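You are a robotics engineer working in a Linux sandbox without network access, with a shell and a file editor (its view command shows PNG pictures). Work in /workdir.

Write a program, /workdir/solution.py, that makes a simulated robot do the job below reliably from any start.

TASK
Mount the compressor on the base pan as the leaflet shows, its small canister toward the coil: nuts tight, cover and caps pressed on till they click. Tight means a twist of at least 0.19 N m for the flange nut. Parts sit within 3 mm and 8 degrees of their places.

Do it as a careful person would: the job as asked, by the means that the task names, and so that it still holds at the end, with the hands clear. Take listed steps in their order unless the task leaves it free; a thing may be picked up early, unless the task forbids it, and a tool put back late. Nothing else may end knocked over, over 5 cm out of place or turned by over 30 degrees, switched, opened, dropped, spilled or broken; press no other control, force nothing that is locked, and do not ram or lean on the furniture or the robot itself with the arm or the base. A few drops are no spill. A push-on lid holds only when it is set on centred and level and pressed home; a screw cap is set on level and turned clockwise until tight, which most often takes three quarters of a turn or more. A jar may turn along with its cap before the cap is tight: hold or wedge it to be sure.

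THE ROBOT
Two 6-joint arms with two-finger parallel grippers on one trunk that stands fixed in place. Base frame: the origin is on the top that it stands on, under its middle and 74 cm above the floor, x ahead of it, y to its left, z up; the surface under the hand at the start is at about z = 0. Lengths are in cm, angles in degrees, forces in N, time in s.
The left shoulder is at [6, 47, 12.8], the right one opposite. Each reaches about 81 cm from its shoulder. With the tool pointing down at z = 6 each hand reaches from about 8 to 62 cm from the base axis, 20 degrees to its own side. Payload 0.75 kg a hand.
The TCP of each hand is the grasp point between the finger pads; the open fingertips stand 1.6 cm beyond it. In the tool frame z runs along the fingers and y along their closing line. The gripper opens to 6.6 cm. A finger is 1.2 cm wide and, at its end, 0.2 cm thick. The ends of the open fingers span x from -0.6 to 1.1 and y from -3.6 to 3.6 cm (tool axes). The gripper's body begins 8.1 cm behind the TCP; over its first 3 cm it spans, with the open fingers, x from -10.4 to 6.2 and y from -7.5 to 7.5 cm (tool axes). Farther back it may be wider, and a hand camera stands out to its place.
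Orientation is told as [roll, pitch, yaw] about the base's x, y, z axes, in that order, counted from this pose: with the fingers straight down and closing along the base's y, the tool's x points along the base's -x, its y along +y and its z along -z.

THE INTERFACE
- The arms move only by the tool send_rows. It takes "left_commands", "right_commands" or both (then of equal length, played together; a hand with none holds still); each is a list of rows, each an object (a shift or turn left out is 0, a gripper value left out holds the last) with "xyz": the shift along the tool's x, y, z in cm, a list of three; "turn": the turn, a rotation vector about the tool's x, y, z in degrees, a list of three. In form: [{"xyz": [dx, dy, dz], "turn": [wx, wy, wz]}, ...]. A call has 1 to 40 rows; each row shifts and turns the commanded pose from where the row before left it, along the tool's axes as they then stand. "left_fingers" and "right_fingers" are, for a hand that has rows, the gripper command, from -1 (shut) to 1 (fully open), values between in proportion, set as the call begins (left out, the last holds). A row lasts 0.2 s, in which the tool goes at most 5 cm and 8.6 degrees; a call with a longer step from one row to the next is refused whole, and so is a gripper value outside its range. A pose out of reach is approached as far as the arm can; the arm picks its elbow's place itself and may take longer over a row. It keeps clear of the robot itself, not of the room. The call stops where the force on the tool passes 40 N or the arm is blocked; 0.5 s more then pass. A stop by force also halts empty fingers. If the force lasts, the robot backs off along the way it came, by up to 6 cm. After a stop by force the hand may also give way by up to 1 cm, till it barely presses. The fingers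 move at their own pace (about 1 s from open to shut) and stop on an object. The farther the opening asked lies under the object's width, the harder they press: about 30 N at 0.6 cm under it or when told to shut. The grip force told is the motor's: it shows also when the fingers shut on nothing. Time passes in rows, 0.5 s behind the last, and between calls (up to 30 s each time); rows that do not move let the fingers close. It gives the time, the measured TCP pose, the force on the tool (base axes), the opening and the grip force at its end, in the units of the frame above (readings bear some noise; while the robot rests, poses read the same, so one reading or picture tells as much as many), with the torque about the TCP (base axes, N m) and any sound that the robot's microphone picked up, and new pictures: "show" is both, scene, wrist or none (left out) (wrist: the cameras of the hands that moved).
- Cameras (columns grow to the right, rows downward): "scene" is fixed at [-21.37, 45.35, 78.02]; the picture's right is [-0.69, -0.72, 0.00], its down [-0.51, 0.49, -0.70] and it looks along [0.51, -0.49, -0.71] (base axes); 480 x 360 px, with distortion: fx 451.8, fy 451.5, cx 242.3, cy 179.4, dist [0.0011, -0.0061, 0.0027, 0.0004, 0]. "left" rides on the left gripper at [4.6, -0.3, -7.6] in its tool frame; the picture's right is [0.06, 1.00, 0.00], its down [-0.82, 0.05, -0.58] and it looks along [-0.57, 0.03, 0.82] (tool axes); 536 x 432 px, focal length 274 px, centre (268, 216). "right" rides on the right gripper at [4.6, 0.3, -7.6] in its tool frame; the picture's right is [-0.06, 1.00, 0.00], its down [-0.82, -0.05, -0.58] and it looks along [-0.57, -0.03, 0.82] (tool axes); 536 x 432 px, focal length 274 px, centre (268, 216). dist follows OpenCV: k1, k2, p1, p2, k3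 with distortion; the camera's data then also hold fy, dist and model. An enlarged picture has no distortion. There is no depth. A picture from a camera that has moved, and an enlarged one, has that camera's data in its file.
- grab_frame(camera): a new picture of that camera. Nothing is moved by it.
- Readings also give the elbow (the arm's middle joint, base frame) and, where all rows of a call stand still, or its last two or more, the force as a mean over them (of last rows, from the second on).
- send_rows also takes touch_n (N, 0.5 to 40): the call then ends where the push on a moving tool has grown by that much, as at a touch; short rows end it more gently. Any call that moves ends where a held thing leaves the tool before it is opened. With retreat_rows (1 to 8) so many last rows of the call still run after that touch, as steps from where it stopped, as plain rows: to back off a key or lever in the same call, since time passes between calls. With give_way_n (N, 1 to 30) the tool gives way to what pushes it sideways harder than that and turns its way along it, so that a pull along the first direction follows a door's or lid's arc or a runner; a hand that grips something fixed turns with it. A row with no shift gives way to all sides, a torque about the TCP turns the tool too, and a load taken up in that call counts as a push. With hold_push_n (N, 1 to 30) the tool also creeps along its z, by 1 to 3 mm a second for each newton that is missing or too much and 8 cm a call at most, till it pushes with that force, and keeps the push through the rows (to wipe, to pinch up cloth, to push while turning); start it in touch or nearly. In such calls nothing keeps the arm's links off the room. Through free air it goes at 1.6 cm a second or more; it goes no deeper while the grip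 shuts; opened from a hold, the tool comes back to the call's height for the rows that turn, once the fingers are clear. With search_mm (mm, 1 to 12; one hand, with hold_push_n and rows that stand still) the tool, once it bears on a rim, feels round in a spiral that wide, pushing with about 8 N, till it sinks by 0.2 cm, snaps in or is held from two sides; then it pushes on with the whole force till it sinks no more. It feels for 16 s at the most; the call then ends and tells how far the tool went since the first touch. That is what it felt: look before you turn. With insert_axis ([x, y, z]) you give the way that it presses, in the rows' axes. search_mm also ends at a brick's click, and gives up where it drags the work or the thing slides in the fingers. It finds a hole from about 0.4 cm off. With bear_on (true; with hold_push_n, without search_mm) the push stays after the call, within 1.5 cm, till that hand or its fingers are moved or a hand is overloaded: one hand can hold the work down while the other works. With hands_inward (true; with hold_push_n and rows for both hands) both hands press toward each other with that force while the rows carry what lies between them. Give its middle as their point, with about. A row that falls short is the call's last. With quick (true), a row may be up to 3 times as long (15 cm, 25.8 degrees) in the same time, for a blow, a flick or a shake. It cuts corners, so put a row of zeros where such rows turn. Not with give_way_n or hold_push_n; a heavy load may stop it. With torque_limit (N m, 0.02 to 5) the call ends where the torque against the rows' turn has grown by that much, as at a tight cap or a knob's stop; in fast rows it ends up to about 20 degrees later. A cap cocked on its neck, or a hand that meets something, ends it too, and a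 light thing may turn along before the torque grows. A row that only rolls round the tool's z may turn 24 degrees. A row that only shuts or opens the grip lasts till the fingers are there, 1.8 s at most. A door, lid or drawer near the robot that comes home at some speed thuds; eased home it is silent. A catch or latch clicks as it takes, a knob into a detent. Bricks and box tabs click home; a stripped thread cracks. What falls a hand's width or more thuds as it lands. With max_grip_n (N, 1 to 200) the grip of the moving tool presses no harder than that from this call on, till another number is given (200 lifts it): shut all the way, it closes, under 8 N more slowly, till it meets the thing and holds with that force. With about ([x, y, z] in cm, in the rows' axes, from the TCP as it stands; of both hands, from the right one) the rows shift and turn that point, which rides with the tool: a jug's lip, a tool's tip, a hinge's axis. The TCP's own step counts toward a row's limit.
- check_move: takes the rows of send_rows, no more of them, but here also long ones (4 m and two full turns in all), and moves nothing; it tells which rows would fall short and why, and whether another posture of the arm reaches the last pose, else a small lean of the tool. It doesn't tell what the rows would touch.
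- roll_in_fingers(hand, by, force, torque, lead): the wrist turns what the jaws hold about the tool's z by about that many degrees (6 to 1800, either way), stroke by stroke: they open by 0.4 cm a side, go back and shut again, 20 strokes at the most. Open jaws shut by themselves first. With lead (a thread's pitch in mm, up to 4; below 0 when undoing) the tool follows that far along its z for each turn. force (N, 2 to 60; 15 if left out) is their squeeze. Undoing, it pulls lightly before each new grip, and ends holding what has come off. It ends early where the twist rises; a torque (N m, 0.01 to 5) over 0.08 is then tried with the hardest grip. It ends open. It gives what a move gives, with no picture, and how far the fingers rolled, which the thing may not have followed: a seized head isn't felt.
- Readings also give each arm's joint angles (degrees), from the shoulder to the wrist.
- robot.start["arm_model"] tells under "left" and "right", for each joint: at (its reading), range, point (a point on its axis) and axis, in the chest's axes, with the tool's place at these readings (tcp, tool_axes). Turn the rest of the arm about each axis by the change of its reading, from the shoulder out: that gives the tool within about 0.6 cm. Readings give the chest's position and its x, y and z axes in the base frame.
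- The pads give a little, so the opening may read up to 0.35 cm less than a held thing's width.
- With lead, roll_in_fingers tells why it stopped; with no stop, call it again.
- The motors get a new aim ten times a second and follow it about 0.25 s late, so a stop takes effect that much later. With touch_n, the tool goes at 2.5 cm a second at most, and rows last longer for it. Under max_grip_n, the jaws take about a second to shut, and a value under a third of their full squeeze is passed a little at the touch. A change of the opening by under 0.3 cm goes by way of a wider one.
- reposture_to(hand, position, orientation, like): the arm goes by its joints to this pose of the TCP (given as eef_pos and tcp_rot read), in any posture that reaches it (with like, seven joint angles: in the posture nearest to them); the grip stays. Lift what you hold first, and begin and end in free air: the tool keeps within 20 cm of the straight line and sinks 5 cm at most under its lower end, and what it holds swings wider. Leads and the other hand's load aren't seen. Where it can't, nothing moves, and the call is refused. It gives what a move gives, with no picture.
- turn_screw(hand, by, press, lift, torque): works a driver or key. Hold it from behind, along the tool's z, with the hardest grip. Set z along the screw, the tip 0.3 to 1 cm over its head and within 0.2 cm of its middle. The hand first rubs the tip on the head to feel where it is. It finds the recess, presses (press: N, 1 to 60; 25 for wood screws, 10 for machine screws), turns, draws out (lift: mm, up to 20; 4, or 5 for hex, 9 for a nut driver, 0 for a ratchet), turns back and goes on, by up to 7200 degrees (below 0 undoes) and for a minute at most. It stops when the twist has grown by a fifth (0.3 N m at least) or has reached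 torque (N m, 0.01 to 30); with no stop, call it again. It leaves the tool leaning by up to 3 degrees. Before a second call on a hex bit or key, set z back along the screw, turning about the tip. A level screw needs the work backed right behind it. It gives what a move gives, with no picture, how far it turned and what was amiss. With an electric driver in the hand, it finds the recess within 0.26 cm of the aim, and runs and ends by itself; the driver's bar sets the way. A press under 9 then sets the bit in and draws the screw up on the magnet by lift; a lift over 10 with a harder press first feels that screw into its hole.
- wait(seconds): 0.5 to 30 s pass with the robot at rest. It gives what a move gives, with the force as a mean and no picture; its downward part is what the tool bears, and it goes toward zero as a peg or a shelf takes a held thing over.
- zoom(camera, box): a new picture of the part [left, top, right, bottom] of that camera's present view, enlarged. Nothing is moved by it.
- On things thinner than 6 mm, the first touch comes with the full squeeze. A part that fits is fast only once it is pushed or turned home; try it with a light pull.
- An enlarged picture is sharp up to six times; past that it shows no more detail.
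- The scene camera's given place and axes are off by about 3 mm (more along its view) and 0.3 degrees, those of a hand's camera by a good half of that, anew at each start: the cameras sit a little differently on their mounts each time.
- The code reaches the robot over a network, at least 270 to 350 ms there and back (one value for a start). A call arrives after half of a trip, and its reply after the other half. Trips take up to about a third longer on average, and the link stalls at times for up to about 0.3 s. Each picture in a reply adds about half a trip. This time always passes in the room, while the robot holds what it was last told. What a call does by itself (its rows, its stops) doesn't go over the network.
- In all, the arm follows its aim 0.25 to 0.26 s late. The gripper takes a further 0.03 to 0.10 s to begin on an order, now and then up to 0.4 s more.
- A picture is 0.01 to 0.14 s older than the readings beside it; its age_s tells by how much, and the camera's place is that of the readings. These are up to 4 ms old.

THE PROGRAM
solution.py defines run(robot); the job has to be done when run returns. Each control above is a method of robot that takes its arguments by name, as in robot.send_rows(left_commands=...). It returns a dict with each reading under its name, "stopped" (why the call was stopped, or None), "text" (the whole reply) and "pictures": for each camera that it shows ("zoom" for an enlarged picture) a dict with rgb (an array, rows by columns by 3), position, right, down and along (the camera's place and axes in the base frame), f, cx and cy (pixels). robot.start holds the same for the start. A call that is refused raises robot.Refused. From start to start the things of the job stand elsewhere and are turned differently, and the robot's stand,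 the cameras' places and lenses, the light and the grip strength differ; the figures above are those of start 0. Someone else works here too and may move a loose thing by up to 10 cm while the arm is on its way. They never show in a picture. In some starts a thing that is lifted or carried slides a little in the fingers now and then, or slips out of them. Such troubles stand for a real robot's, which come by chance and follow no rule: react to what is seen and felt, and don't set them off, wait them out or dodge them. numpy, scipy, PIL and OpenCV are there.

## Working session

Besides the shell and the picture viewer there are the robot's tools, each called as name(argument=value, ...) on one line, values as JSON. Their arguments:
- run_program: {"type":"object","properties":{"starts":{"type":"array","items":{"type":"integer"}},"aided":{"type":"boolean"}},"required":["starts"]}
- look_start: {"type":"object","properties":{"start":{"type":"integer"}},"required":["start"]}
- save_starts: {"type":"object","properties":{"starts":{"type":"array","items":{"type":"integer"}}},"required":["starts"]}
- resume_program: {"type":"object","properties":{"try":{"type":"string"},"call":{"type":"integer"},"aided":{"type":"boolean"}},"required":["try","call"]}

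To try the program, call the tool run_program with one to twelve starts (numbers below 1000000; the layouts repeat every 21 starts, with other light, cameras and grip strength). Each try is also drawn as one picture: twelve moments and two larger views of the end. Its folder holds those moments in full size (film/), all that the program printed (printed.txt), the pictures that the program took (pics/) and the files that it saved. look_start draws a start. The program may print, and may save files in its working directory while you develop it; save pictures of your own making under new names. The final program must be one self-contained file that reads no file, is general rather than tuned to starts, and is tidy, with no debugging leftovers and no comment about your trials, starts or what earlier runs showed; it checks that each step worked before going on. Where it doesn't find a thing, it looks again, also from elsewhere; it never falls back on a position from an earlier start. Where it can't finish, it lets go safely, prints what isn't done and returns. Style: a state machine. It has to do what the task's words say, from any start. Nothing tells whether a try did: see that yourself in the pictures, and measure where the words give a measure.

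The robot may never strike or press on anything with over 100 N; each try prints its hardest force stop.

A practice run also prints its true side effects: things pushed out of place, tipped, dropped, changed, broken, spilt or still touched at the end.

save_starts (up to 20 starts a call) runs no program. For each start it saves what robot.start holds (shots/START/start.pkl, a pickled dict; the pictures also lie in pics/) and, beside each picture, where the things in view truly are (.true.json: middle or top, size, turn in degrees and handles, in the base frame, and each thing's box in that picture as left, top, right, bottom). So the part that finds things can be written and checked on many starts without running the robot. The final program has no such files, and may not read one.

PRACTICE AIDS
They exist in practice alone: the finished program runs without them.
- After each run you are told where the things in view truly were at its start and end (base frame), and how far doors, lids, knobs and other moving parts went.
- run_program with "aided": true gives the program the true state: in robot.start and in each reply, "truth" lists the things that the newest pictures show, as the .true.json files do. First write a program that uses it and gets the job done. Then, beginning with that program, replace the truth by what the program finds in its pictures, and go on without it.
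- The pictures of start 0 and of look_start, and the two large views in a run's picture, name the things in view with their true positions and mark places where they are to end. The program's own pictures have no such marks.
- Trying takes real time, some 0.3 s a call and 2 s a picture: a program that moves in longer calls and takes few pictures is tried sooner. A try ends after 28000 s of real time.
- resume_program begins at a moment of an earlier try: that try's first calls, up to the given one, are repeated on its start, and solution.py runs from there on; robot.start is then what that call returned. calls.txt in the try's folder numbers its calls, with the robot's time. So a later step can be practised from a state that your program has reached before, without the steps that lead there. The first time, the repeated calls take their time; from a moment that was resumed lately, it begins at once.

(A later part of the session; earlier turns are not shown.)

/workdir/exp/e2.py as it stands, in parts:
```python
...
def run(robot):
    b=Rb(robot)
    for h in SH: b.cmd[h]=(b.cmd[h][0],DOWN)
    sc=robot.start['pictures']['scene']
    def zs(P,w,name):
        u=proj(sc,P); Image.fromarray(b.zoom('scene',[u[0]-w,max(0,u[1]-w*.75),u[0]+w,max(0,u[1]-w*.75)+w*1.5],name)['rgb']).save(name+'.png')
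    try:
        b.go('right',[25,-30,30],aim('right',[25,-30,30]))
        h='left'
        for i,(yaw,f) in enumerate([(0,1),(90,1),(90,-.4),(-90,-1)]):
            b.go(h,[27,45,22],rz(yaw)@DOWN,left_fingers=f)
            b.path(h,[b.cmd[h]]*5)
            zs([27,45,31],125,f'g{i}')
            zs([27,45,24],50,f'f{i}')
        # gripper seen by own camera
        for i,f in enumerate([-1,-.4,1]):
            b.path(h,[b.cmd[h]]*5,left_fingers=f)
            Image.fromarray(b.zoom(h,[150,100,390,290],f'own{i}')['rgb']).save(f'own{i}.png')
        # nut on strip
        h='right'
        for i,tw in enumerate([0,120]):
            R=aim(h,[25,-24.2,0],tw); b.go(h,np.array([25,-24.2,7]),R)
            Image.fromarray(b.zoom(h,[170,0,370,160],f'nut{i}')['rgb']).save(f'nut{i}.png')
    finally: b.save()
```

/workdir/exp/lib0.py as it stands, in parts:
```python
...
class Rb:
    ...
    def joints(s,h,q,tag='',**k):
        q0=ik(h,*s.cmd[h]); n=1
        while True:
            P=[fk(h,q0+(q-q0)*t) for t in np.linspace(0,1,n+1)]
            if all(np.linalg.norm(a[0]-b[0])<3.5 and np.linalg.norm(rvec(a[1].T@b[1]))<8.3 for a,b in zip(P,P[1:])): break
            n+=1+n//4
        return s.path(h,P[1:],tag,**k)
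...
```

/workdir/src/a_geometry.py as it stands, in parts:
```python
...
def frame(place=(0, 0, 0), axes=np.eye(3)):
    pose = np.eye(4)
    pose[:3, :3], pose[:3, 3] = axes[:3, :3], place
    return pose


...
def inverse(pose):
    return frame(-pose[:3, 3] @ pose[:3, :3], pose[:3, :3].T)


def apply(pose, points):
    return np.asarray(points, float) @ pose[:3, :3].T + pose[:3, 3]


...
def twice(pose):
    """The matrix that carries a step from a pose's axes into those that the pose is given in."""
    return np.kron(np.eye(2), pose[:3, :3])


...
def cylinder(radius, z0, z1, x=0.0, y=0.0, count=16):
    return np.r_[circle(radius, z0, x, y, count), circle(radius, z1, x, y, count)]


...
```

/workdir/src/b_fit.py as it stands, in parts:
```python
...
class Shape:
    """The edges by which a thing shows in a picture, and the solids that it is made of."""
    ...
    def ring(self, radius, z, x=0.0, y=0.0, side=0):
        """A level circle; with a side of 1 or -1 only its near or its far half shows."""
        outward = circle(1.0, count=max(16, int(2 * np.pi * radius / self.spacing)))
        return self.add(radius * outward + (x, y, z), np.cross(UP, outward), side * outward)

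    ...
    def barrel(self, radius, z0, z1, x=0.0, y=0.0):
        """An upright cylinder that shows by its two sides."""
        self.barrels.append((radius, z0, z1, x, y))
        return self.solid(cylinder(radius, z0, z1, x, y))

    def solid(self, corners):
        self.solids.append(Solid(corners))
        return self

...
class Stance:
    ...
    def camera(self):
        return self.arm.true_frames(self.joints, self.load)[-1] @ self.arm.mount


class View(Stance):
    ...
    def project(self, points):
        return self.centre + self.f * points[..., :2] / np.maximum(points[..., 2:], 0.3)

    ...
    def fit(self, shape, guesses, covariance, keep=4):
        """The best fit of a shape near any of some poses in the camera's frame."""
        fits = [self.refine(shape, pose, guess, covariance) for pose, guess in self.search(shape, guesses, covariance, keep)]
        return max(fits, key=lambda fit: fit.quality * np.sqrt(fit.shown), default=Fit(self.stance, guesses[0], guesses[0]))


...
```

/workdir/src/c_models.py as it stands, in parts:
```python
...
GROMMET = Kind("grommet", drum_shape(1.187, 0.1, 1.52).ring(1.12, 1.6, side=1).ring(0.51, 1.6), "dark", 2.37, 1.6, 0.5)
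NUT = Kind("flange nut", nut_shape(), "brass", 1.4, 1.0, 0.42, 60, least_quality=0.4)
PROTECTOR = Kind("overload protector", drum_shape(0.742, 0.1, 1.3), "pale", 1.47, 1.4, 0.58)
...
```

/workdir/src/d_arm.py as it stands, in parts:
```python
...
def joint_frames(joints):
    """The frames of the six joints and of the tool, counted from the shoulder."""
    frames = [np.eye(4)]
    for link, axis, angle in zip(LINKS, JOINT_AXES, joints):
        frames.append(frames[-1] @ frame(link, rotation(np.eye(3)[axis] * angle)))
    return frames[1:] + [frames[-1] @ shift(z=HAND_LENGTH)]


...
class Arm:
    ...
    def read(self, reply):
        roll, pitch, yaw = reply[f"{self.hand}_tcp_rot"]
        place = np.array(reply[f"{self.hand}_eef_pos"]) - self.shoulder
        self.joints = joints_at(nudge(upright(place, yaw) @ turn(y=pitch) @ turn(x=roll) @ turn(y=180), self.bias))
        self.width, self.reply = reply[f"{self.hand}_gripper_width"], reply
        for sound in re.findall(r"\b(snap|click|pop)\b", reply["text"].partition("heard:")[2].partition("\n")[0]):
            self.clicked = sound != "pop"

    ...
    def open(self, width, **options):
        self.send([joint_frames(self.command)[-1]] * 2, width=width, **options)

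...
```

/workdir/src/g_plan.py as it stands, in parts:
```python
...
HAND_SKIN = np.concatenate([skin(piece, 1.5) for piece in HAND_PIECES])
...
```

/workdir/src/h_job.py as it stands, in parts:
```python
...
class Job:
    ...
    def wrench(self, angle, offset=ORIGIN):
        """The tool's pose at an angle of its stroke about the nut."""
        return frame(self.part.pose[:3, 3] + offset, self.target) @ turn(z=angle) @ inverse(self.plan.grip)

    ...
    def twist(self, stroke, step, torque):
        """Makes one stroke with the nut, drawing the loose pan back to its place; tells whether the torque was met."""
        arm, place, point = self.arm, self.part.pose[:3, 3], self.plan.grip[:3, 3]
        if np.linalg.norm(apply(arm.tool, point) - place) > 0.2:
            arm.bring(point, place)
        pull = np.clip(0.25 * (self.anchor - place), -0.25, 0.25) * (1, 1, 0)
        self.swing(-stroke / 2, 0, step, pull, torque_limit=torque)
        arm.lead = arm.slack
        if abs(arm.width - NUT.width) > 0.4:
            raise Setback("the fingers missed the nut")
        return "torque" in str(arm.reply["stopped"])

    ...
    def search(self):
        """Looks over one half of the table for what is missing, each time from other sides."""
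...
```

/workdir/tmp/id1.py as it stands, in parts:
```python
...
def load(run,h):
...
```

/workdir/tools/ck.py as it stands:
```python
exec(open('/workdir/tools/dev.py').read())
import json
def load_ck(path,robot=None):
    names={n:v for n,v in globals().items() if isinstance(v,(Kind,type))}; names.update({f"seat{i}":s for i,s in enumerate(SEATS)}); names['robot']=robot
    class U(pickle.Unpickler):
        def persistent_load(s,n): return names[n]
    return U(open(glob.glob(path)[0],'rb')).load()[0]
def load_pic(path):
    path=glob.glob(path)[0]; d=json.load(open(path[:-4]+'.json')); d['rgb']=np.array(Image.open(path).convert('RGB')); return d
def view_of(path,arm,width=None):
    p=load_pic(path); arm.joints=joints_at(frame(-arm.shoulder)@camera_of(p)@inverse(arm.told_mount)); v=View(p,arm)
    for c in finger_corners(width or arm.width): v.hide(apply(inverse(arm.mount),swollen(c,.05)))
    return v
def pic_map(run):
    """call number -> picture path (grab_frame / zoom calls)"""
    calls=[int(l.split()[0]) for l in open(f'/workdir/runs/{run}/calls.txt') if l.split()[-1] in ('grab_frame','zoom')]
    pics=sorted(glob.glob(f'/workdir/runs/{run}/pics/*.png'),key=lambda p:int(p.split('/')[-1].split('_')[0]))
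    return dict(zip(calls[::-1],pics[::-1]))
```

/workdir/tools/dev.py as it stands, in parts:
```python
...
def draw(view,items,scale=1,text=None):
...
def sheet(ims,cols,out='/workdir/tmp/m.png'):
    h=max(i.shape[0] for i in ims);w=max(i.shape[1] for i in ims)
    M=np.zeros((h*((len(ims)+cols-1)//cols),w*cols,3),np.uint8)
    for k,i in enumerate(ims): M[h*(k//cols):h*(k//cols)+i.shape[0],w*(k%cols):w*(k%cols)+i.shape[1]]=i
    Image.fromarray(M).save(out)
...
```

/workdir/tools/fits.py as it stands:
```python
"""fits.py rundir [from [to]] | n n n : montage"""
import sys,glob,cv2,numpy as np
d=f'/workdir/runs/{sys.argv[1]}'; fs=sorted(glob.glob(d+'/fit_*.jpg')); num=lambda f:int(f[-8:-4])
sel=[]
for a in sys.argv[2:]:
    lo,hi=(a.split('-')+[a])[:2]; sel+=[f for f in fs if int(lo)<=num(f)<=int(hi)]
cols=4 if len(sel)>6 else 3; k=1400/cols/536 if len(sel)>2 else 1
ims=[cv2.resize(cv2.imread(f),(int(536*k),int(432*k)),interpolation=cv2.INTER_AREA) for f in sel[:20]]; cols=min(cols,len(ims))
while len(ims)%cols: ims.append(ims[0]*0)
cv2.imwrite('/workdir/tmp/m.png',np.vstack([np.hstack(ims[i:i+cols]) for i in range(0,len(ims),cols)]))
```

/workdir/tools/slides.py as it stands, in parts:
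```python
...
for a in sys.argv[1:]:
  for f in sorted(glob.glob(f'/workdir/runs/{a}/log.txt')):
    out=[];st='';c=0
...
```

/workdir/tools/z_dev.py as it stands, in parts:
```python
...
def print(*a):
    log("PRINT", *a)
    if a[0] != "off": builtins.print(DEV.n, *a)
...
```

View /workdir/tmp/m.png

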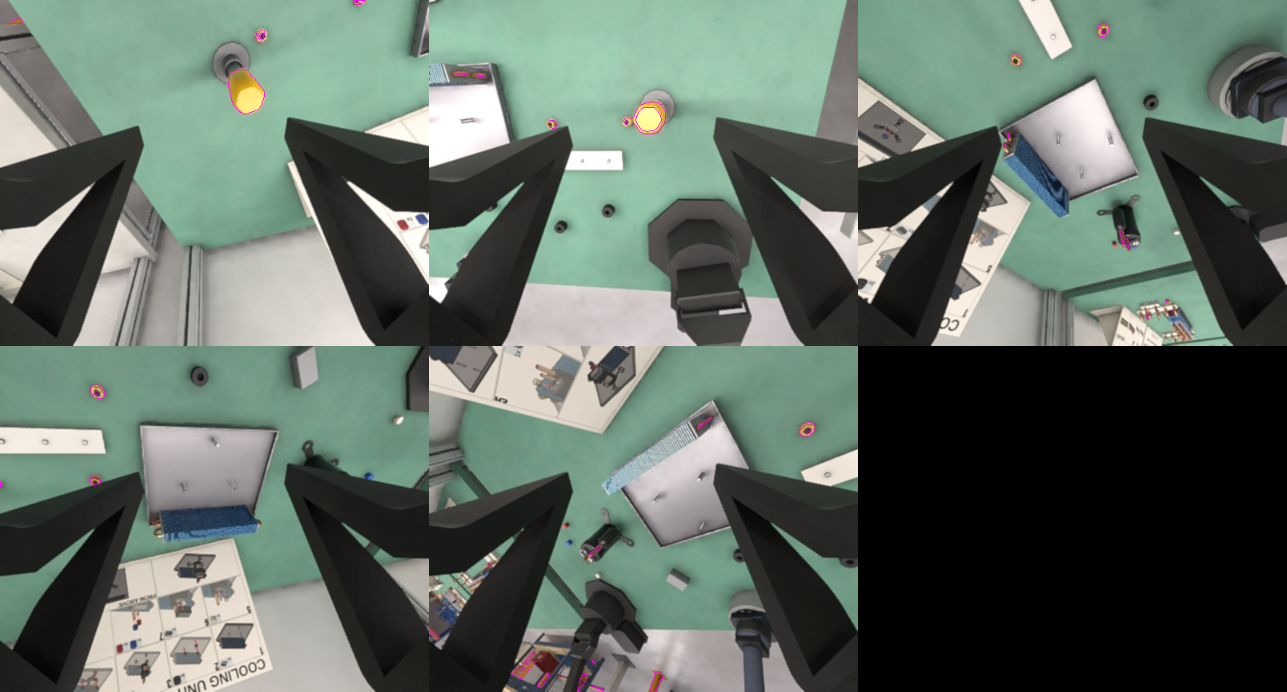

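```bash
cd /workdir && cat > tmp/drv3.py <<'EOF'
exec(open('/workdir/tools/ck.py').read())
def driver_shape(R=3.05,H=0.5,r=1.35,h=6.0,g=1.55,g0=10.2,g1=18.2):
    s=Shape(0.2).ring(R,0,side=1).ring(R,H).solid(cylinder(R,0,H)).barrel(r,H,h).ring(r,H,side=1).ring(r,h)
    return s.barrel(g,g0,g1).ring(g,g0,side=1).ring(g,g1,side=-1)
ims=[]
for RUN,ck,n,arm in (('042_start18','0341_recover',None,1),('042_start16','*_finish',None,1)):
    job=load_ck(f'/workdir/runs/{RUN}/ck_{ck}.pkl'); pm=pic_map(RUN); a=job.arms[arm]
    ns=[k for k in sorted(pm) if 'right' in pm[k]][1:3]
    for k in ns:
        v=view_of(pm[k],a,6.6); s=driver_shape(); place=job.scene.fixtures[-1].middle*(1,1,0)
        C=twice(inverse(v.camera))@np.diag([1,1,.3,.5,.5,.01]); f=v.fit(s,[inverse(v.camera)@frame(place)],C@C.T); print(RUN,k,f.quality,f.shown,(v.camera@f.pose)[:3,3])
        im=draw(v,[(s,f.pose)],3); c=(v.project(apply(f.pose,(0,0,11)))*3).astype(int); ims.append(im[max(0,c[1]-200):c[1]+200,max(0,c[0]-160):c[0]+160])
sheet(ims,4)
EOF
python3 tmp/drv3.py
```

```text
042_start18 27 0.669357 0.9496402877697842 [ 33.263 -48.406   0.037]
042_start18 30 0.69900703 0.8426966292134831 [ 33.191 -48.308   0.036]
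042_start16 27 0.7205914 1.0 [ 33.218 -38.778   0.05 ]
042_start16 30 0.6350039 0.9914529914529915 [ 32.951 -38.468  -0.266]
```

View /workdir/tmp/m.png

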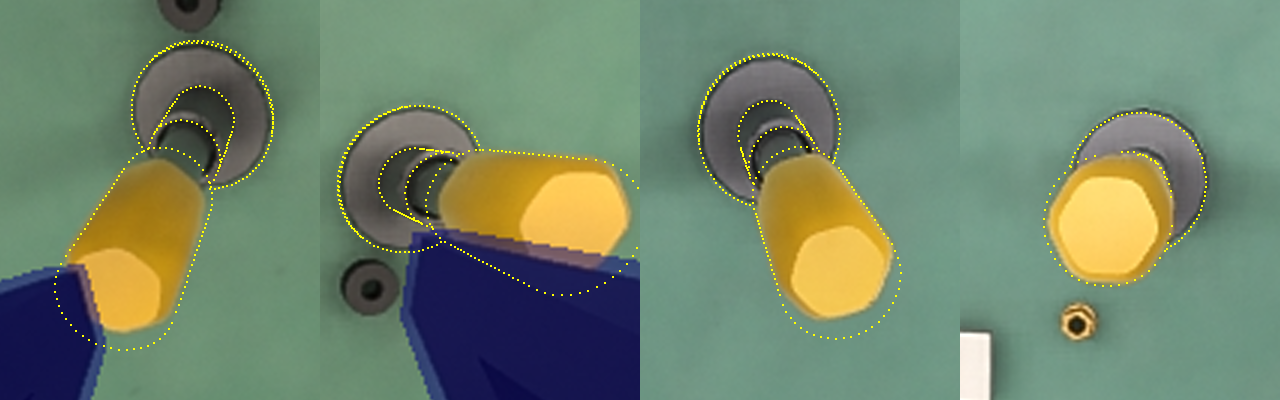

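```bash
cd /workdir && cat > tmp/stall.py <<'EOF'
exec(open('/workdir/tools/ck.py').read())
import re
for d in sorted(glob.glob('/workdir/runs/04[02]_*')):
    log=open(d+'/log.txt').read()
    bad=[int(n) for n in re.findall(r'\[(\d+) \d+s\] PRINT .*did not get round',log)]
    for f in sorted(glob.glob(d+'/ck_*_carry.pkl'))+[f'{d}/ck_{n:04d}_recover.pkl' for n in bad]:
        try: a=load_ck(f).arm
        except Exception as e: continue
        if a.joints[2]<146: continue
        F=joint_frames(a.joints); P=apply(F[-1],HAND_SKIN); r=np.hypot(P[:,0],P[:,1]); 
        Q=apply(inverse(F[1]),P); i=np.linalg.norm(P,axis=1).argmin()
        print(d[-11:],f.split('ck_')[1][:-4].replace('carry','ok').replace('recover','STALL'),a.joints[1:5].round(),'d_sh %.1f'%np.linalg.norm(P[i]),apply(inverse(F[0]),P[i]).round(1),HAND_SKIN[i].round(1),'wrist',apply(inverse(F[0]),F[3][:3,3])[[0,2]].round(1))
print(pickle.load(open('/workdir/shots/0/start.pkl','rb'))['arm_model']['right']['joints'][3] if 'joints' in pickle.load(open('/workdir/shots/0/start.pkl','rb'))['arm_model']['right'] else '')
EOF
python3 tmp/stall.py | tr -s ' '; tools/mv 042_start18 243 244 | cut -c1-400; grep "^244 " runs/042_start18/moves.txt | cut -c150-700
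```

```text
/040_start0 0055_ok [-14. 151. -2. 52.] d_sh 11.2 [11.2 0.4 -0.7] [ 6.4 1.1 -9.4] wrist [19.1 8.9]
/040_start0 0159_ok [-14. 150. 12. 41.] d_sh 12.3 [12.3 -1.4 0.3] [ -3.4 -7.5 -12. ] wrist [19.5 9. ]
/040_start2 0198_ok [-15. 157. -43. 40.] d_sh 9.9 [ 9.6 -1.6 -1.8] [ -3.4 7.5 -12. ] wrist [16.5 7.1]
/040_start2 0309_ok [-11. 148. 0. 51.] d_sh 13.0 [13. 0.5 -0.7] [ 6.4 1.1 -9.4] wrist [20.7 9. ]
/040_start2 0159_STALL [-16. 157. -42. 40.] d_sh 9.8 [ 9.5 -1.6 -1.8] [ -3.4 7.5 -12. ] wrist [16.5 7.1]
/040_start2 0177_STALL [-16. 157. -43. 40.] d_sh 9.7 [ 9.4 -1.7 -1.7] [ -3.4 7.5 -12. ] wrist [16.3 7.2]
/040_start4 0156_ok [-10. 148. -1. 64.] d_sh 10.0 [ 9.8 0.9 -1.8] [ 6.4 1.1 -6.7] wrist [20.7 8.1]
/040_start5 0161_ok [-13. 149. 6. 51.] d_sh 12.3 [11.6 2.5 -3.3] [ 6.4 -1.5 -6.7] wrist [19.7 8.9]
/040_start6 0429_ok [ -4. 148. -37. 54.] d_sh 12.9 [12.5 -3.2 0.5] [ 2.8 7.5 -12. ] wrist [21.7 6.1]
/040_start7 0185_ok [-12. 151. 3. 61.] d_sh 9.4 [ 9.1 -0.3 -2.3] [ 6.4 -0.8 -6.7] wrist [19.4 8.2]
/040_start9 0780_ok [-11. 147. 1. 55.] d_sh 12.3 [12. 0.9 -2.7] [ 6.4 -1.5 -6.7] wrist [20.9 9. ]
/042_start0 0110_ok [-15. 151. -3. 52.] d_sh 11.3 [11.2 0.3 -0.6] [ 6.4 1.1 -9.4] wrist [19.1 9. ]
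042_start18 0173_STALL [-20. 157. -44. 40.] d_sh 10.5 [ 9.5 -4.6 0.4] [ -3.4 7.5 -12. ] wrist [16. 8.6]
042_start18 0188_STALL [-21. 157. -44. 39.] d_sh 10.5 [ 9.4 -4.6 0.3] [ -3.4 7.5 -12. ] wrist [15.8 8.6]
042_start18 0204_STALL [-19. 157. -46. 38.] d_sh 10.5 [ 9.5 -4.5 -0.4] [ -3.4 7.5 -12. ] wrist [16. 7.9]
042_start18 0220_STALL [-19. 157. -46. 39.] d_sh 10.5 [ 9.4 -4.5 -0.1] [ -3.4 7.5 -12. ] wrist [16. 8.1]
042_start18 0235_STALL [-20. 157. -44. 39.] d_sh 10.5 [ 9.5 -4.6 0.2] [ -3.4 7.5 -12. ] wrist [16. 8.4]
042_start18 0262_STALL [-17. 157. -47. 38.] d_sh 10.6 [ 9.6 -4.5 -0.8] [ -3.4 7.5 -12. ] wrist [16.2 7.5]
042_start18 0276_STALL [-21. 157. -43. 40.] d_sh 10.4 [ 9.4 -4.5 0.5] [ -3.4 7.5 -12. ] wrist [15.9 8.8]
042_start18 0291_STALL [-20. 157. -45. 39.] d_sh 10.4 [ 9.4 -4.5 0. ] [ -3.4 7.5 -12. ] wrist [15.9 8.3]
042_start18 0309_STALL [-18. 157. -47. 37.] d_sh 10.6 [ 9.6 -4.5 -0.7] [ -3.4 7.5 -12. ] wrist [16. 7.6]
042_start18 0324_STALL [-20. 157. -44. 39.] d_sh 10.5 [ 9.5 -4.6 0.2] [ -3.4 7.5 -12. ] wrist [15.9 8.5]
042_start18 0341_STALL [-18. 157. -46. 38.] d_sh 10.7 [ 9.7 -4.6 -0.4] [ -3.4 7.5 -12. ] wrist [16.1 7.9]
/042_start5 0163_ok [-12. 151. 20. 54.] d_sh 10.1 [10.1 0.4 -1.3] [ 2.8 -7.5 -9.4] wrist [19.5 8. ]
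/042_start8 0925_ok [-10. 148. -1. 61.] d_sh 10.6 [10.4 0.6 -2.2] [ 6.4 1.1 -6.7] wrist [20.8 8.2]

243 r rows2 [0. 0. 0. 0. 0. 0.] {'right_fingers': 0.14242424242424256} pos[28.11 -47.0 8.44] F[-2.0 -2.0 -1.5] T[-0.03 -0.02 0.05] w3.75 g0.0
244 r rows6 [-2.63 0.5 3.83 -1. -1. -0.2 ] pos[27.72 -47.28 4.64] F[0.4 1.4 4.1] T[-0.06 0.11 -0.05] w3.75 g0.1
```

```bash
cd /workdir && for r in runs/042_*; do for n in $(grep "missed the nut" $r/printed.txt | cut -d' ' -f1); do echo -n "${r#runs/042_start}:$n "; for k in $((n-4)) $((n-2)) $n; do grep "^$k " $r/moves.txt | sed -E 's/.* w([0-9.-]+) g.*/\1/' | tr '\n' ' '; done; echo -n "| "; done; done; echo; grep -h -B3 "missed the part" runs/042_*/log.txt | grep lower | cut -c1-60; grep -h -A1 "missed the part" runs/042_*/log.txt | grep STATE | cut -c1-70;  grep -E "STATE (straddle|tighten)|fit flange nut|STATE run_down" runs/042_start0/log.txt | awk '{n=substr($1,2)+0} n>555 && n<800' | sed -E 's/ [0-9]+s\]//; s/moved\[[^]]*\]//; s/flange nut//; s/tilt[0-9.]+//g; s/cpu.*//' | tr -s ' ' | cut -c1-130 | grep -v "STATE run_down" | head -50; grep "STATE run_down" runs/042_start0/log.txt | awk '{print $7,$9,$10,$11,$13}' | uniq -c
```

```text
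0:646 2.39 2.41 0.0 | 0:662 2.42 0.04 | 0:705 2.37 0.02 | 0:737 2.42 2.42 0.0 | 0:756 2.39 0.0 | 10:359 2.41 0.0 | 10:454 2.42 2.38 0.0 | 10:552 2.44 0.0 | 10:570 2.41 0.02 | 13:472 2.38 2.47 0.0 | 13:1034 1.37 1.39 0.0 | 16:618 2.41 2.46 0.0 | 17:655 1.39 1.22 0.02 | 17:702 2.4 2.37 0.02 | 19:448 2.37 2.38 0.01 | 5:606 2.41 0.0 | 8:607 2.41 0.01 | 8:626 2.42 2.39 0.01 | 8:671 2.43 0.02 | 
[812 1875s]    lower 4 miss [0.   0.05 0.14] lead [ 0.47  0.
[832 1912s]    lower 3 miss [0.07 0.07 0.19] lead [ 0.19  0.
[268 527s]    lower 5 miss [-0.03 -0.1   0.14] lead [-0.29  
[286 565s]    lower 5 miss [-0.03  0.03  0.02] lead [-0.33  
[302 600s]    lower 3 miss [ 0.02 -0.06 -0.05] lead [-0.18  
[813 1876s] STATE recover flange nut right w1.55  cpu360
[833 1914s] STATE recover flange nut right w1.54  cpu368
[269 529s] STATE recover flange nut left w1.56  cpu78
[287 566s] STATE recover flange nut left w1.59  cpu89
[303 602s] STATE recover flange nut left w1.59  cpu99
[557 fit q0.75 shown0.58 at[19.9 2.16 5.08] yaw-69.8 truth[19.9, 1.9, 5.7] yaw-160.0 err[-0.01 0.26 -0.12]
[573 fit q0.82 shown1.00 at[21.98 0.25 3.13] yaw-70.5 truth[22.0, 0.0, 3.8] yaw-160.0 err[-0.02 0.25 -0.17]
[573 STATE straddle right w2.83 
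[580 fit q0.69 shown1.00 at[21.89 0.26 3.29] yaw-129.2 truth[22.0, 0.0, 3.8] yaw-160.0 err[-0.11 0.25 -0.01]
[588 fit q0.70 shown1.00 at[21.91 0.39 3.22] yaw-131.0 truth[22.0, 0.0, 3.8] yaw-160.0 err[-0.09 0.39 -0.08]
[602 fit q0.64 shown1.00 at[21.9 0.53 3.05] yaw-97.9 truth[22.0, 0.1, 3.7] yaw111.0 err[-0.1 0.43 -0.15]
[617 fit q0.69 shown1.00 at[21.84 0.58 2.95] yaw-128.1 truth[22.0, 0.2, 3.5] yaw21.0 err[-0.16 0.38 -0.05]
[633 fit q0.61 shown1.00 at[21.71 0.54 2.89] yaw-159.3 truth[22.0, 0.3, 3.4] yaw-69.0 err[-0.29 0.24 -0.01]
[649 STATE straddle left w1.21 
[653 fit q0.56 shown1.00 at[21.85 1.03 2.91] yaw-161.7 truth[22.2, 0.8, 3.2] yaw-73.0 err[-0.35 0.23 0.21]
[660 fit q0.57 shown1.00 at[21.88 0.91 2.9 ] yaw-164.0 truth[22.2, 0.8, 3.2] yaw-73.0 err[-0.32 0.11 0.2 ]
[665 STATE straddle left w1.21 
[669 fit q0.62 shown1.00 at[22.31 1.55 2.79] yaw-107.2 truth[22.5, 1.3, 3.2] yaw-76.0 err[-0.19 0.25 0.09]
[678 fit q0.63 shown1.00 at[22.18 1.4 2.74] yaw-46.6 truth[22.5, 1.3, 3.2] yaw-76.0 err[-0.32 0.1 0.04]
[692 STATE tighten left w1.22 
[695 fit q0.69 shown1.00 at[22.16 1.71 2.52] yaw19.5 truth[22.4, 1.6, 3.1] yaw171.0 err[-0.24 0.11 -0.08]
[700 fit q0.71 shown1.00 at[22.13 1.8 2.51] yaw18.7 truth[22.4, 1.6, 3.1] yaw169.0 err[-0.27 0.2 -0.09]
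[700 STATE tighten left w2.37 
[703 fit q0.79 shown0.94 at[22.2 1.8 2.49] yaw18.5 truth[22.4, 1.6, 3.1] yaw169.0 err[-0.2 0.2 -0.11]
[708 STATE straddle left w1.21 
[712 fit q0.62 shown1.00 at[22.26 1.46 2.52] yaw-34.6 truth[22.5, 1.3, 3.1] yaw169.0 err[-0.24 0.16 -0.08]
[719 fit q0.64 shown1.00 at[22.3 1.59 2.48] yaw11.1 truth[22.5, 1.3, 3.1] yaw169.0 err[-0.2 0.29 -0.12]
[731 fit q0.64 shown1.00 at[22.29 1.68 2.44] yaw77.3 truth[22.5, 1.4, 3.1] yaw168.0 err[-0.21 0.28 -0.16]
[740 STATE straddle left w1.21 
[744 fit q0.64 shown0.96 at[23.09 0.66 2.81] yaw77.7 truth[23.7, 0.5, 3.1] yaw169.0 err[-0.61 0.16 0.21]
[754 fit q0.64 shown1.00 at[23.18 0.52 2.68] yaw78.2 truth[23.7, 0.5, 3.1] yaw169.0 err[-0.52 0.02 0.08]
[759 STATE straddle left w1.2 
[766 fit q0.80 shown1.00 at[23.99 1.14 2.45] yaw77.2 truth[24.0, 0.9, 3.1] yaw167.0 err[-0.01 0.24 -0.15]
[773 fit q0.82 shown1.00 at[24.03 1.17 2.51] yaw78.6 truth[24.0, 0.9, 3.1] yaw167.0 err[ 0.03 0.27 -0.09]
[775 STATE tighten right w1.4 
[778 fit q0.81 shown1.00 at[23.99 1.17 2.45] yaw19.0 truth[24.0, 0.9, 3.1] yaw168.0 err[-0.01 0.27 -0.15]
[783 fit q0.83 shown1.00 at[24.01 1.14 2.45] yaw17.8 truth[24.0, 0.9, 3.1] yaw167.0 err[ 0.01 0.24 -0.15]
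[783 STATE tighten right w2.37 
[786 fit q0.82 shown1.00 at[24.04 1.14 2.46] yaw76.8 truth[24.0, 0.9, 3.1] yaw167.0 err[ 0.04 0.24 -0.14]
[790 fit q0.80 shown1.00 at[24.01 1.17 2.46] yaw77.6 truth[24.0, 0.9, 3.1] yaw166.0 err[ 0.01 0.27 -0.14]
[799 fit q0.52 shown1.00 at[47.19 -3.18 0. ] yaw28.7 truth[47.3, -3.6, 0.5] yaw-6.0 err[-0.11 0.42 0. ]
      8 left cost8.2 stroke60 lean20 seat4
      4 left cost4.8 stroke90 lean-30 seat5
      1 left cost4.5 stroke90 lean-30 seat5
      4 left cost4.6 stroke90 lean-30 seat5
      1 right cost4.4 stroke90 lean36 seat5
      8 right cost8.3 stroke60 lean20 seat6
```

```bash
cd /workdir && tools/mv 042_start0 630 662 | grep -v glide | sed -E 's/\[[^]]*\] \{/{/; s/left_fingers/f/; s/torque_limit/tl/; s/2727272727+[0-9]*//' | paste -s -d' ' | sed -E 's/ ([0-9]{3} l rows)/\n\1/g' | cut -c1-180; python3 tools/fits.py 042_start0 4 633-669
```

```text
630 l rows15 {'tl': 0.18 'f': -1.0} pos[22.79 2.16 4.72] F[0.0 -7.8 -0.3] T[0.09 -0.05 0.06] w1.23 g30.2  swing -45.0 at -45.3 e [-0.12 -0.09 -0.01]
631 l rows15 {'f': -0.} pos[22.1 1.36 5.06] F[-2.6 13.5 0.1] T[-0.05 0.01 -0.13] w2.39 g0.1  swing 45.0 at 44.8 e [0.17 0.01 0. ]
634 l rows1 [0.39 0.73 -0.18 0. 0. 0. ] pos[21.9 1.31 4.97] F[2.0 -6.1 0.4] T[0.09 -0.03 -0.09] w2.39 g0.1
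635 l rows15 {'tl': 0.18 'f': -1.0} pos[22.73 2.21 4.65] F[0.1 -9.3 -2.9] T[0.15 -0.07 0.1] w1.35 g30.4  swing -45.0 at -44.6 e [-0.01 0.04 -0.03]
636 l rows14 {'f': -0.} pos[21.84 1.13 5.09] F[-3.2 13.7 0.0] T[-0.03 -0.05 -0.1] w2.36 g0.0  swing 45.0 at 44.4 e [0.07 -0.13 0.08]
637 l rows15 {'tl': 0.18 'f': -1.0} pos[22.56 2.31 4.81] F[-1.1 -4.2 0.1] T[0.13 -0.04 0.08] w1.21 g29.4  swing -45.0 at -44.6 e [-0.17 0.15 0.13]
638 l rows14 {'f': -0.} pos[21.95 0.99 4.93] F[-3.8 13.3 -0.5] T[-0.05 0.01 -0.11] w2.42 g0.0  swing 45.0 at 44.7 e [0.17 -0.27 -0.08]
639 l rows1 [-0.33 0.85 -0.91 0. 0. 0. ] pos[21.76 1.26 4.94] F[3.7 -15.5 -1.4] T[-0.1 -0.06 -0.14] w2.42 g0.0
640 l rows15 {'tl': 0.18 'f': -1.0} pos[22.71 2.27 4.69] F[0.3 -7.6 -0.2] T[0.18 -0.07 0.08] w1.36 g29.9  swing -45.0 at -44.8 e [-0.05 0.1 0.01]
641 l rows14 {'f': -0.} pos[21.88 1.12 5.1] F[-3.0 13.7 0.6] T[-0.04 -0.04 -0.12] w2.39 g0.0  swing 45.0 at 44.6 e [0.11 -0.14 0.09]
642 l rows1 [-0.21 0.66 -0.59 0. 0. 0. ] pos[21.79 1.26 5.01] F[3.5 -14.3 -1.1] T[-0.08 -0.05 -0.13] w2.39 g0.0
643 l rows15 {'tl': 0.18 'f': -1.0} pos[22.61 2.28 4.69] F[-0.3 -4.9 0.1] T[0.16 -0.01 0.15] w1.22 g30.2  swing -45.0 at -44.7 e [-0.12 0.13 0. ]
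644 l rows14 {'f': -0.} pos[21.9 1.12 4.94] F[-3.5 13.7 -1.2] T[-0.05 -0.05 -0.13] w2.41 g0.1  swing 45.0 at 44.6 e [0.13 -0.14 -0.07]
645 l rows1 [0.08 0.47 -0.74 0. 0. 0. ] pos[21.8 1.16 5.31] F[-1.9 10.9 -0.9] T[-0.06 -0.02 -0.15] w2.41 g0.0
646 l rows15 {'tl': 0.18 'f': -1.0} pos[22.09 1.76 4.71] F[-1.2 -9.4 -2.4] T[-0.02 -0.03 0.04] w0.0 g23.1  swing -45.0 at -45.6 e [-0.69 -0.41 0.03]
647 l rows3 [0.09 -0.3 0.26 -0.1 0.1 0.1 ] pos[22.08 1.77 4.71] F[-1.7 1.6 -1.2] T[-0.15 -0.02 -0.04] w0.0 g23.2
648 l rows2 {'f': -0.6363636363636364} pos[21.91 1.77 4.73] F[-2.5 1.8 -1.6] T[-0.16 -0.03 -0.13] w1.17 g0.0
649 l rows12 [-1.85 -0.52 -3.4 1. -0.4 0.2 ] pos[22.49 2.09 7.6] F[-0.3 0.4 -4.9] T[-0.05 -0.03 -0.01] w1.21 g0.1
650 l rows2 {'f': -0.1515151515151515} pos[22.39 2.02 7.68] F[-0.4 -0.3 -4.4] T[0.06 0.0 0.06] w2.8 g0.1
651 l rows9 [1.44 0.15 2.15 -22.4 0.9 -39.5 ] pos[22.32 2.05 6.17] F[-0.7 9.7 -1.1] T[-0.05 0.09 -0.12] w2.8 g0.0
654 l rows2 [-0.13 0.85 -0.48 0. 0. 0. ] pos[22.22 2.54 6.04] F[3.1 -11.8 -1.1] T[0.09 0.07 -0.01] w2.8 g0.0
655 l rows2 [0.49 0.04 0.89 0. 0. 0. ] pos[22.18 2.65 5.48] F[1.9 -7.8 -0.2] T[0.08 0.1 0.0] w2.8 g0.2
656 l rows2 [0.5 0.02 0.95 0. 0. 0. ] pos[22.08 2.53 5.1] F[1.1 -2.6 3.4] T[0.11 0.08 -0.03] w2.8 g0.1
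657 l rows2 [-0.27 0.09 0.62 0. 0. 0. ] pos[22.07 2.51 4.65] F[-0.4 -1.3 3.2] T[0.03 0.08 0.06] w2.8 g0.0
658 l rows9 {'f': -0.} pos[21.99 1.85 5.18] F[-3.1 13.4 -0.8] T[-0.07 -0.05 -0.1] w2.42 g0.1  swing 45.0 at 44.9 e [0.12 0.02 0.15]
661 l rows1 [0.57 0.26 -0.09 0. 0. 0. ] pos[21.88 1.63 5.0] F[-2.9 13.6 1.2] T[-0.06 -0.01 -0.14] w2.42 g0.1
662 l rows15 {'tl': 0.18 'f': -1.0} pos[22.37 2.31 4.71] F[-0.3 -10.3 0.5] T[0.0 -0.02 0.02] w0.04 g23.7  swing -45.0 at -45.6 e [-0.58 -0.27 -0. ]
```

View /workdir/tmp/m.png

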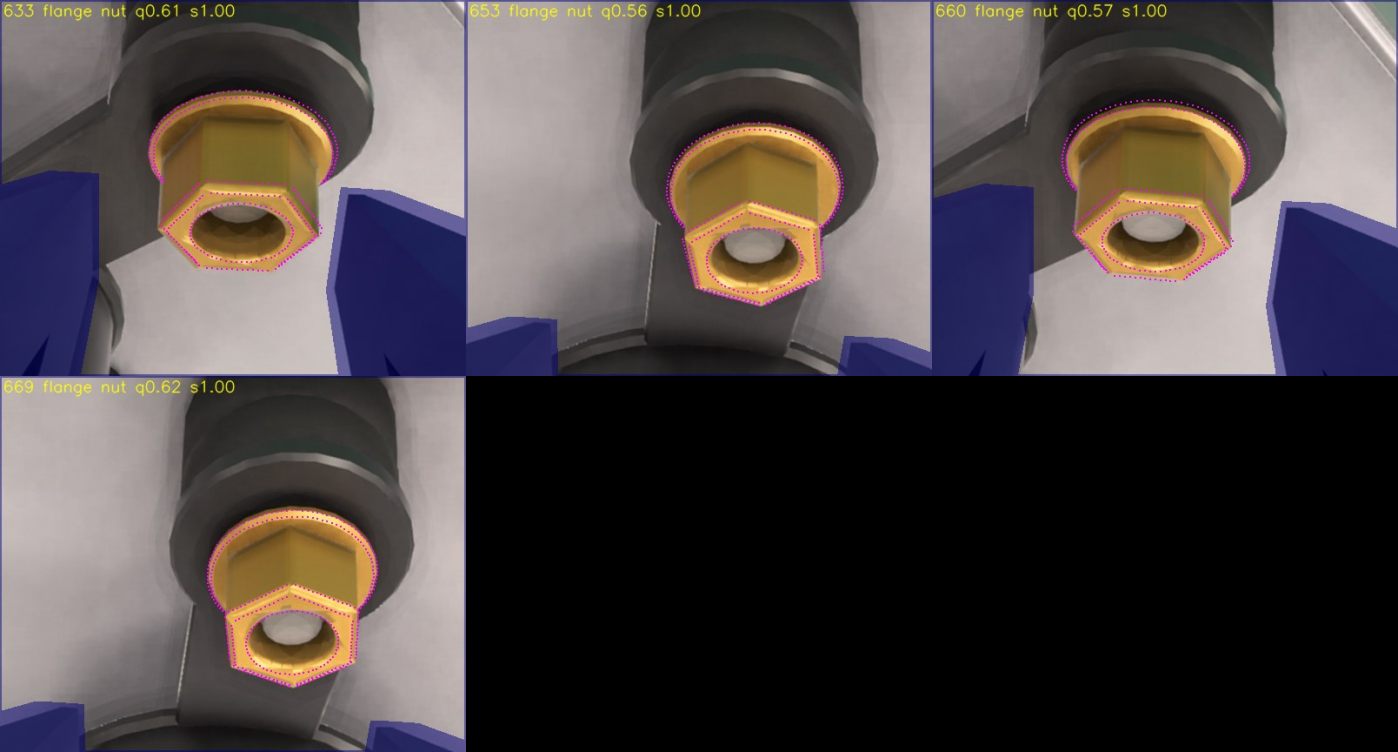

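```bash
cd /workdir && cat > tools/tight.py <<'EOF'
import re,glob,sys
for d in sorted(glob.glob('/workdir/runs/'+sys.argv[1])):
    mv={int(l.split()[0]):l for l in open(d+'/moves.txt') if l[0].isdigit()}
    L=open(d+'/log.txt').read().split('\n'); S=[(int(l[1:].split()[0]),l.split()[3],l,i) for i,l in enumerate(L) if ' STATE ' in l]
    out='';lean=''
    for (n,name,l,i),(m,nxt,_,j) in zip(S,S[1:]):
        if name=='run_down': lean=l.split()[6][0]+re.search(r'lean(\S+)',l)[1]
        if name=='tighten' or name=='run_down' and nxt=='tighten':
            c=[mv[k] for k in range(n+1,m+1) if k in mv and 'torque_limit' in mv[k]]
            if not c: continue
            c=c[-1]; y=[float(re.search(r'truth.*yaw(\S+)',x)[1]) for x in L[i:j] if 'fit flange nut' in x and 'truth' in x]
            out+=f" {'R' if name=='run_down' else 'T'}{'*' if 'stopped' in c else ''}{eval(re.search(r' T(\[.*?\])',c)[1])[2]:.2f}/w{re.search(r' w([\d.-]+)',c)[1]}"+(f"/{(y[0]-y[-1]+180)%360-180:.0f}" if name=='tighten' and y else '')
            if nxt=='choose': print(d.split('start')[1],lean,out); out=''
EOF
python3 tools/tight.py '042_*'; grep -h "stopped in" runs/042_start15/moves.txt | head -2 | cut -c200-600
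```

```text
0 l20  R*-0.02/w1.26 T0.16/w1.39/2 T0.22/w1.39/1 T0.24/w1.36/0
0 r36  R*0.00/w1.22 T0.26/w1.38/2 T*-0.11/w0.02/0 R*-0.31/w1.4 T0.16/w1.39/1 T0.21/w1.38/1
0 r20  R*-0.12/w1.23 T0.04/w1.34/1 T0.05/w1.3/0 T0.06/w1.32/1
10 l20  R0.17/w1.38 T0.26/w1.32/1 T0.30/w1.34/0 T0.28/w1.31/1
10 r36  R*-0.12/w1.27 T0.41/w1.22/0 T0.36/w1.25/0 T0.44/w1.23/1
10 r20  R*-0.08/w1.28 T-0.06/w1.24/0 T-0.01/w1.24/0 T-0.01/w1.24/0
11 l-30  R*-0.08/w1.23 T*0.01/w1.23/2
13 l20  R0.20/w1.19 T0.19/w1.41/0 T0.19/w1.42/0 T0.17/w1.4/1
13 l-30  R0.14/w1.42 T0.29/w1.29/0 T0.36/w1.28/1 R0.14/w1.41 T0.29/w1.28/0 R0.14/w1.39 T0.37/w1.29/0 T0.39/w1.25/1
13 r20  R0.22/w1.33 T0.15/w1.23/0 T0.18/w1.22/0 T0.14/w1.24/0
15 l20  R0.17/w1.25 T0.20/w1.41/0 T0.18/w1.41/1 T0.18/w1.38/0
15 r-20  R*-0.10/w1.28 T0.26/w1.41/1 T0.28/w1.38/1 T0.29/w1.39/0
15 r-20  R*-0.04/w1.23 T0.05/w1.3/0 T-0.04/w1.28/0 T-0.06/w1.28/0
16 l20  R*-0.01/w1.25 T0.18/w1.36/2 T0.18/w1.38/0 T0.19/w1.38/1
16 l29  R*-0.15/w1.24 T0.42/w1.24/1 T0.49/w1.23/0 T0.41/w1.23/0
16 r20  R*-0.03/w1.22 T0.12/w1.34/1 T0.13/w1.36/1 T*-0.10/w1.27/0
17 l20  R0.10/w1.34 T0.15/w1.41/0 T0.18/w1.41/0 T0.19/w1.42/1
17 l-30  R*-0.14/w1.24 T0.05/w1.23/0 T0.11/w1.28/0 T0.01/w1.27/0
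17 r36  R0.19/w1.21 T0.17/w1.22/0 T0.14/w1.24/1 T0.14/w1.23/-1
19 l20  R*-0.21/w1.34 T0.35/w1.27/0 T0.34/w1.29/1 T0.30/w1.28/0
19 r29  R*-0.08/w1.26 T0.37/w1.33/1 T0.29/w1.3/1 T0.39/w1.3/0
19 r20  R*-0.04/w1.29 T0.06/w1.26/0 T0.04/w1.25/0 T0.04/w1.24/0
5 l20  R*-0.12/w1.26 T0.27/w1.33/2 T0.31/w1.35/1 T0.31/w1.36/1
5 r29  R*-0.22/w1.21 T0.11/w0.0/0 R*0.10/w1.35 T0.09/w1.26/0 T0.07/w1.23/0 T0.04/w1.24/0
5 r29  R*-0.04/w1.24 T0.20/w1.37/0 T0.21/w1.34/1 T0.24/w1.37/0
8 l20  R*-0.08/w1.22 T0.28/w1.39/3 T*-0.05/w1.24/1
8 l-30  R*-0.05/w1.25 T0.00/w1.22/0 T0.07/w1.29/1 T0.13/w1.27/0
8 r20  R*-0.03/w1.25 T0.27/w1.41/1 T0.26/w1.41/0 T0.22/w1.38/1
ght hand): the torque grew by the amount asked; the commanded pose is now the measured one ['stopped in row 7 (right hand): the torque grew by the amount asked; the commanded pose is now the measured one']
 (right hand): the torque grew by the amount asked; the commanded pose is now the measured one ['stopped in row 4 (right hand): the torque grew by the amount asked; the commanded pose is now the measured one']
```

```bash
cd /workdir && cat > tools/tight.py <<'EOF'
exec(open('/workdir/tools/ck.py').read())
for d in sorted(glob.glob('/workdir/runs/'+sys.argv[1])):
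    ML=open(d+'/moves.txt').read().split('\n'); mv={int(l.split()[0]):l+ML[i+1] for i,l in enumerate(ML) if l[:1].isdigit()}
    L=open(d+'/log.txt').read().split('\n'); S=[(int(l[1:].split()[0]),l.split()[3],l,i) for i,l in enumerate(L) if ' STATE ' in l]
    out='';lean='';free=[]
    for (n,name,l,i),(m,nxt,_,j) in zip(S,S[1:]):
        if name not in('run_down','tighten'): continue
        if name=='run_down':
            new=l.split()[6][0]+re.search(r'lean(\S+)',l)[1]
            if new!=lean: free=[]
            lean=new
        job=load_ck(f'{d}/ck_{n:04d}_{name}.pkl'); C=[mv[k] for k in range(n+1,m+1) if k in mv and 'torque_limit' in mv[k]]
        for c in C:
            T=np.array(eval(re.search(r' T(\[.*?\])',c)[1])); t=-T@job.wrench(float(re.search(r'swing \S+ at (\S+)',c)[1]))[:3,2]
            if name=='run_down' and not(nxt=='tighten' and c is C[-1]): free.append((t,T[2])); continue
            out+=f" {name[0].upper()}{'*' if 'stopped' in c else ''}{t:.2f},{T[2]:.2f}/{re.search(r' w([\d.-]+)',c)[1]}"; g=re.search(r' g([\d.-]+)',c)[1]
        if nxt=='choose': print(d.split('start')[1],lean,'g',g,'free',np.median(free,axis=0).round(2) if free else '',out[-84:]); out='';free=[]
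EOF
python3 tools/tight.py '042_*'
```

```text
0 l20 g 29.8 free [0.09 0.12]  R*0.02,-0.02/1.26 T0.12,0.16/1.39 T0.21,0.22/1.39 T0.22,0.24/1.36
0 r36 g 30.0 free  T0.21,0.26/1.38 T*-0.11,-0.11/0.02 R*-0.20,-0.31/1.4 T0.08,0.16/1.39 T0.15,0.21/1.38
0 r20 g 29.6 free [0.05 0.09]  R*-0.06,-0.12/1.23 T-0.00,0.04/1.34 T0.03,0.05/1.3 T0.06,0.06/1.32
10 l20 g 26.8 free [0.17 0.22]  R0.15,0.17/1.38 T0.24,0.26/1.32 T0.29,0.30/1.34 T0.28,0.28/1.31
10 r36 g 26.9 free [0.05 0.13]  R*-0.09,-0.12/1.27 T0.30,0.41/1.22 T0.28,0.36/1.25 T0.35,0.44/1.23
10 r20 g 26.9 free [0.04 0.08]  R*-0.06,-0.08/1.28 T-0.09,-0.06/1.24 T-0.02,-0.01/1.24 T-0.04,-0.01/1.24
11 l-30 g 33.5 free [0.01 0.08]  R*-0.02,-0.08/1.23 T*-0.01,0.01/1.23
13 l20 g 20.1 free [0.1  0.12]  R0.15,0.20/1.19 T0.16,0.19/1.41 T0.17,0.19/1.42 T0.13,0.17/1.4
13 l-30 g 19.8 free [0.07 0.11] 1.28 R0.10,0.14/1.41 T0.27,0.29/1.28 R0.10,0.14/1.39 T0.34,0.37/1.29 T0.35,0.39/1.25
13 r20 g 20.3 free [0.18 0.2 ]  R0.19,0.22/1.33 T0.11,0.15/1.23 T0.15,0.18/1.22 T0.11,0.14/1.24
15 l20 g 25.9 free [0.08 0.1 ]  R0.14,0.17/1.25 T0.17,0.20/1.41 T0.14,0.18/1.41 T0.14,0.18/1.38
15 r-20 g 26.3 free [0.12 0.14]  R*-0.07,-0.10/1.28 T0.23,0.26/1.41 T0.24,0.28/1.38 T0.27,0.29/1.39
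15 r-20 g 26.1 free [0.02 0.08]  R*0.00,-0.04/1.23 T-0.01,0.05/1.3 T-0.10,-0.04/1.28 T-0.10,-0.06/1.28
16 l20 g 33.3 free [0.09 0.12]  R*0.03,-0.01/1.25 T0.17,0.18/1.36 T0.13,0.18/1.38 T0.15,0.19/1.38
16 l29 g 33.5 free [-0.01  0.08]  R*-0.12,-0.15/1.24 T0.37,0.42/1.24 T0.42,0.49/1.23 T0.40,0.41/1.23
16 r20 g 33.3 free [0.05 0.07]  R*-0.00,-0.03/1.22 T0.09,0.12/1.34 T0.09,0.13/1.36 T*-0.10,-0.10/1.27
17 l20 g 20.9 free [0.06 0.08]  R0.09,0.10/1.34 T0.12,0.15/1.41 T0.18,0.18/1.41 T0.17,0.19/1.42
17 l-30 g 20.6 free [0.19 0.2 ]  R*-0.08,-0.14/1.24 T0.03,0.05/1.23 T0.09,0.11/1.28 T0.02,0.01/1.27
17 r36 g 20.8 free [0.04 0.11]  R0.13,0.19/1.21 T0.12,0.17/1.22 T0.05,0.14/1.24 T0.09,0.14/1.23
19 l20 g 25.0 free [0.08 0.11]  R*-0.17,-0.21/1.34 T0.32,0.35/1.27 T0.30,0.34/1.29 T0.27,0.30/1.28
19 r29 g 24.9 free [0.04 0.11]  R*-0.03,-0.08/1.26 T0.30,0.37/1.33 T0.22,0.29/1.3 T0.36,0.39/1.3
19 r20 g 25.0 free [0.04 0.09]  R*-0.01,-0.04/1.29 T0.03,0.06/1.26 T0.01,0.04/1.25 T0.01,0.04/1.24
5 l20 g 32.6 free [0.08 0.12]  R*-0.07,-0.12/1.26 T0.23,0.27/1.33 T0.27,0.31/1.35 T0.26,0.31/1.36
5 r29 g 32.1 free  1.21 T0.11,0.11/0.0 R*0.08,0.10/1.35 T0.04,0.09/1.26 T0.05,0.07/1.23 T0.05,0.04/1.24
5 r29 g 32.1 free [0.03 0.08]  R*-0.01,-0.04/1.24 T0.14,0.20/1.37 T0.13,0.21/1.34 T0.16,0.24/1.37
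8 l20 g 32.6 free [0.05 0.09]  R*-0.04,-0.08/1.22 T0.24,0.28/1.39 T*-0.02,-0.05/1.24
8 l-30 g 32.4 free [0.03 0.08]  R*-0.03,-0.05/1.25 T0.01,0.00/1.22 T0.03,0.07/1.29 T0.10,0.13/1.27
8 r20 g 32.5 free [0.   0.06]  R*-0.00,-0.03/1.25 T0.24,0.27/1.41 T0.22,0.26/1.41 T0.18,0.22/1.38
```

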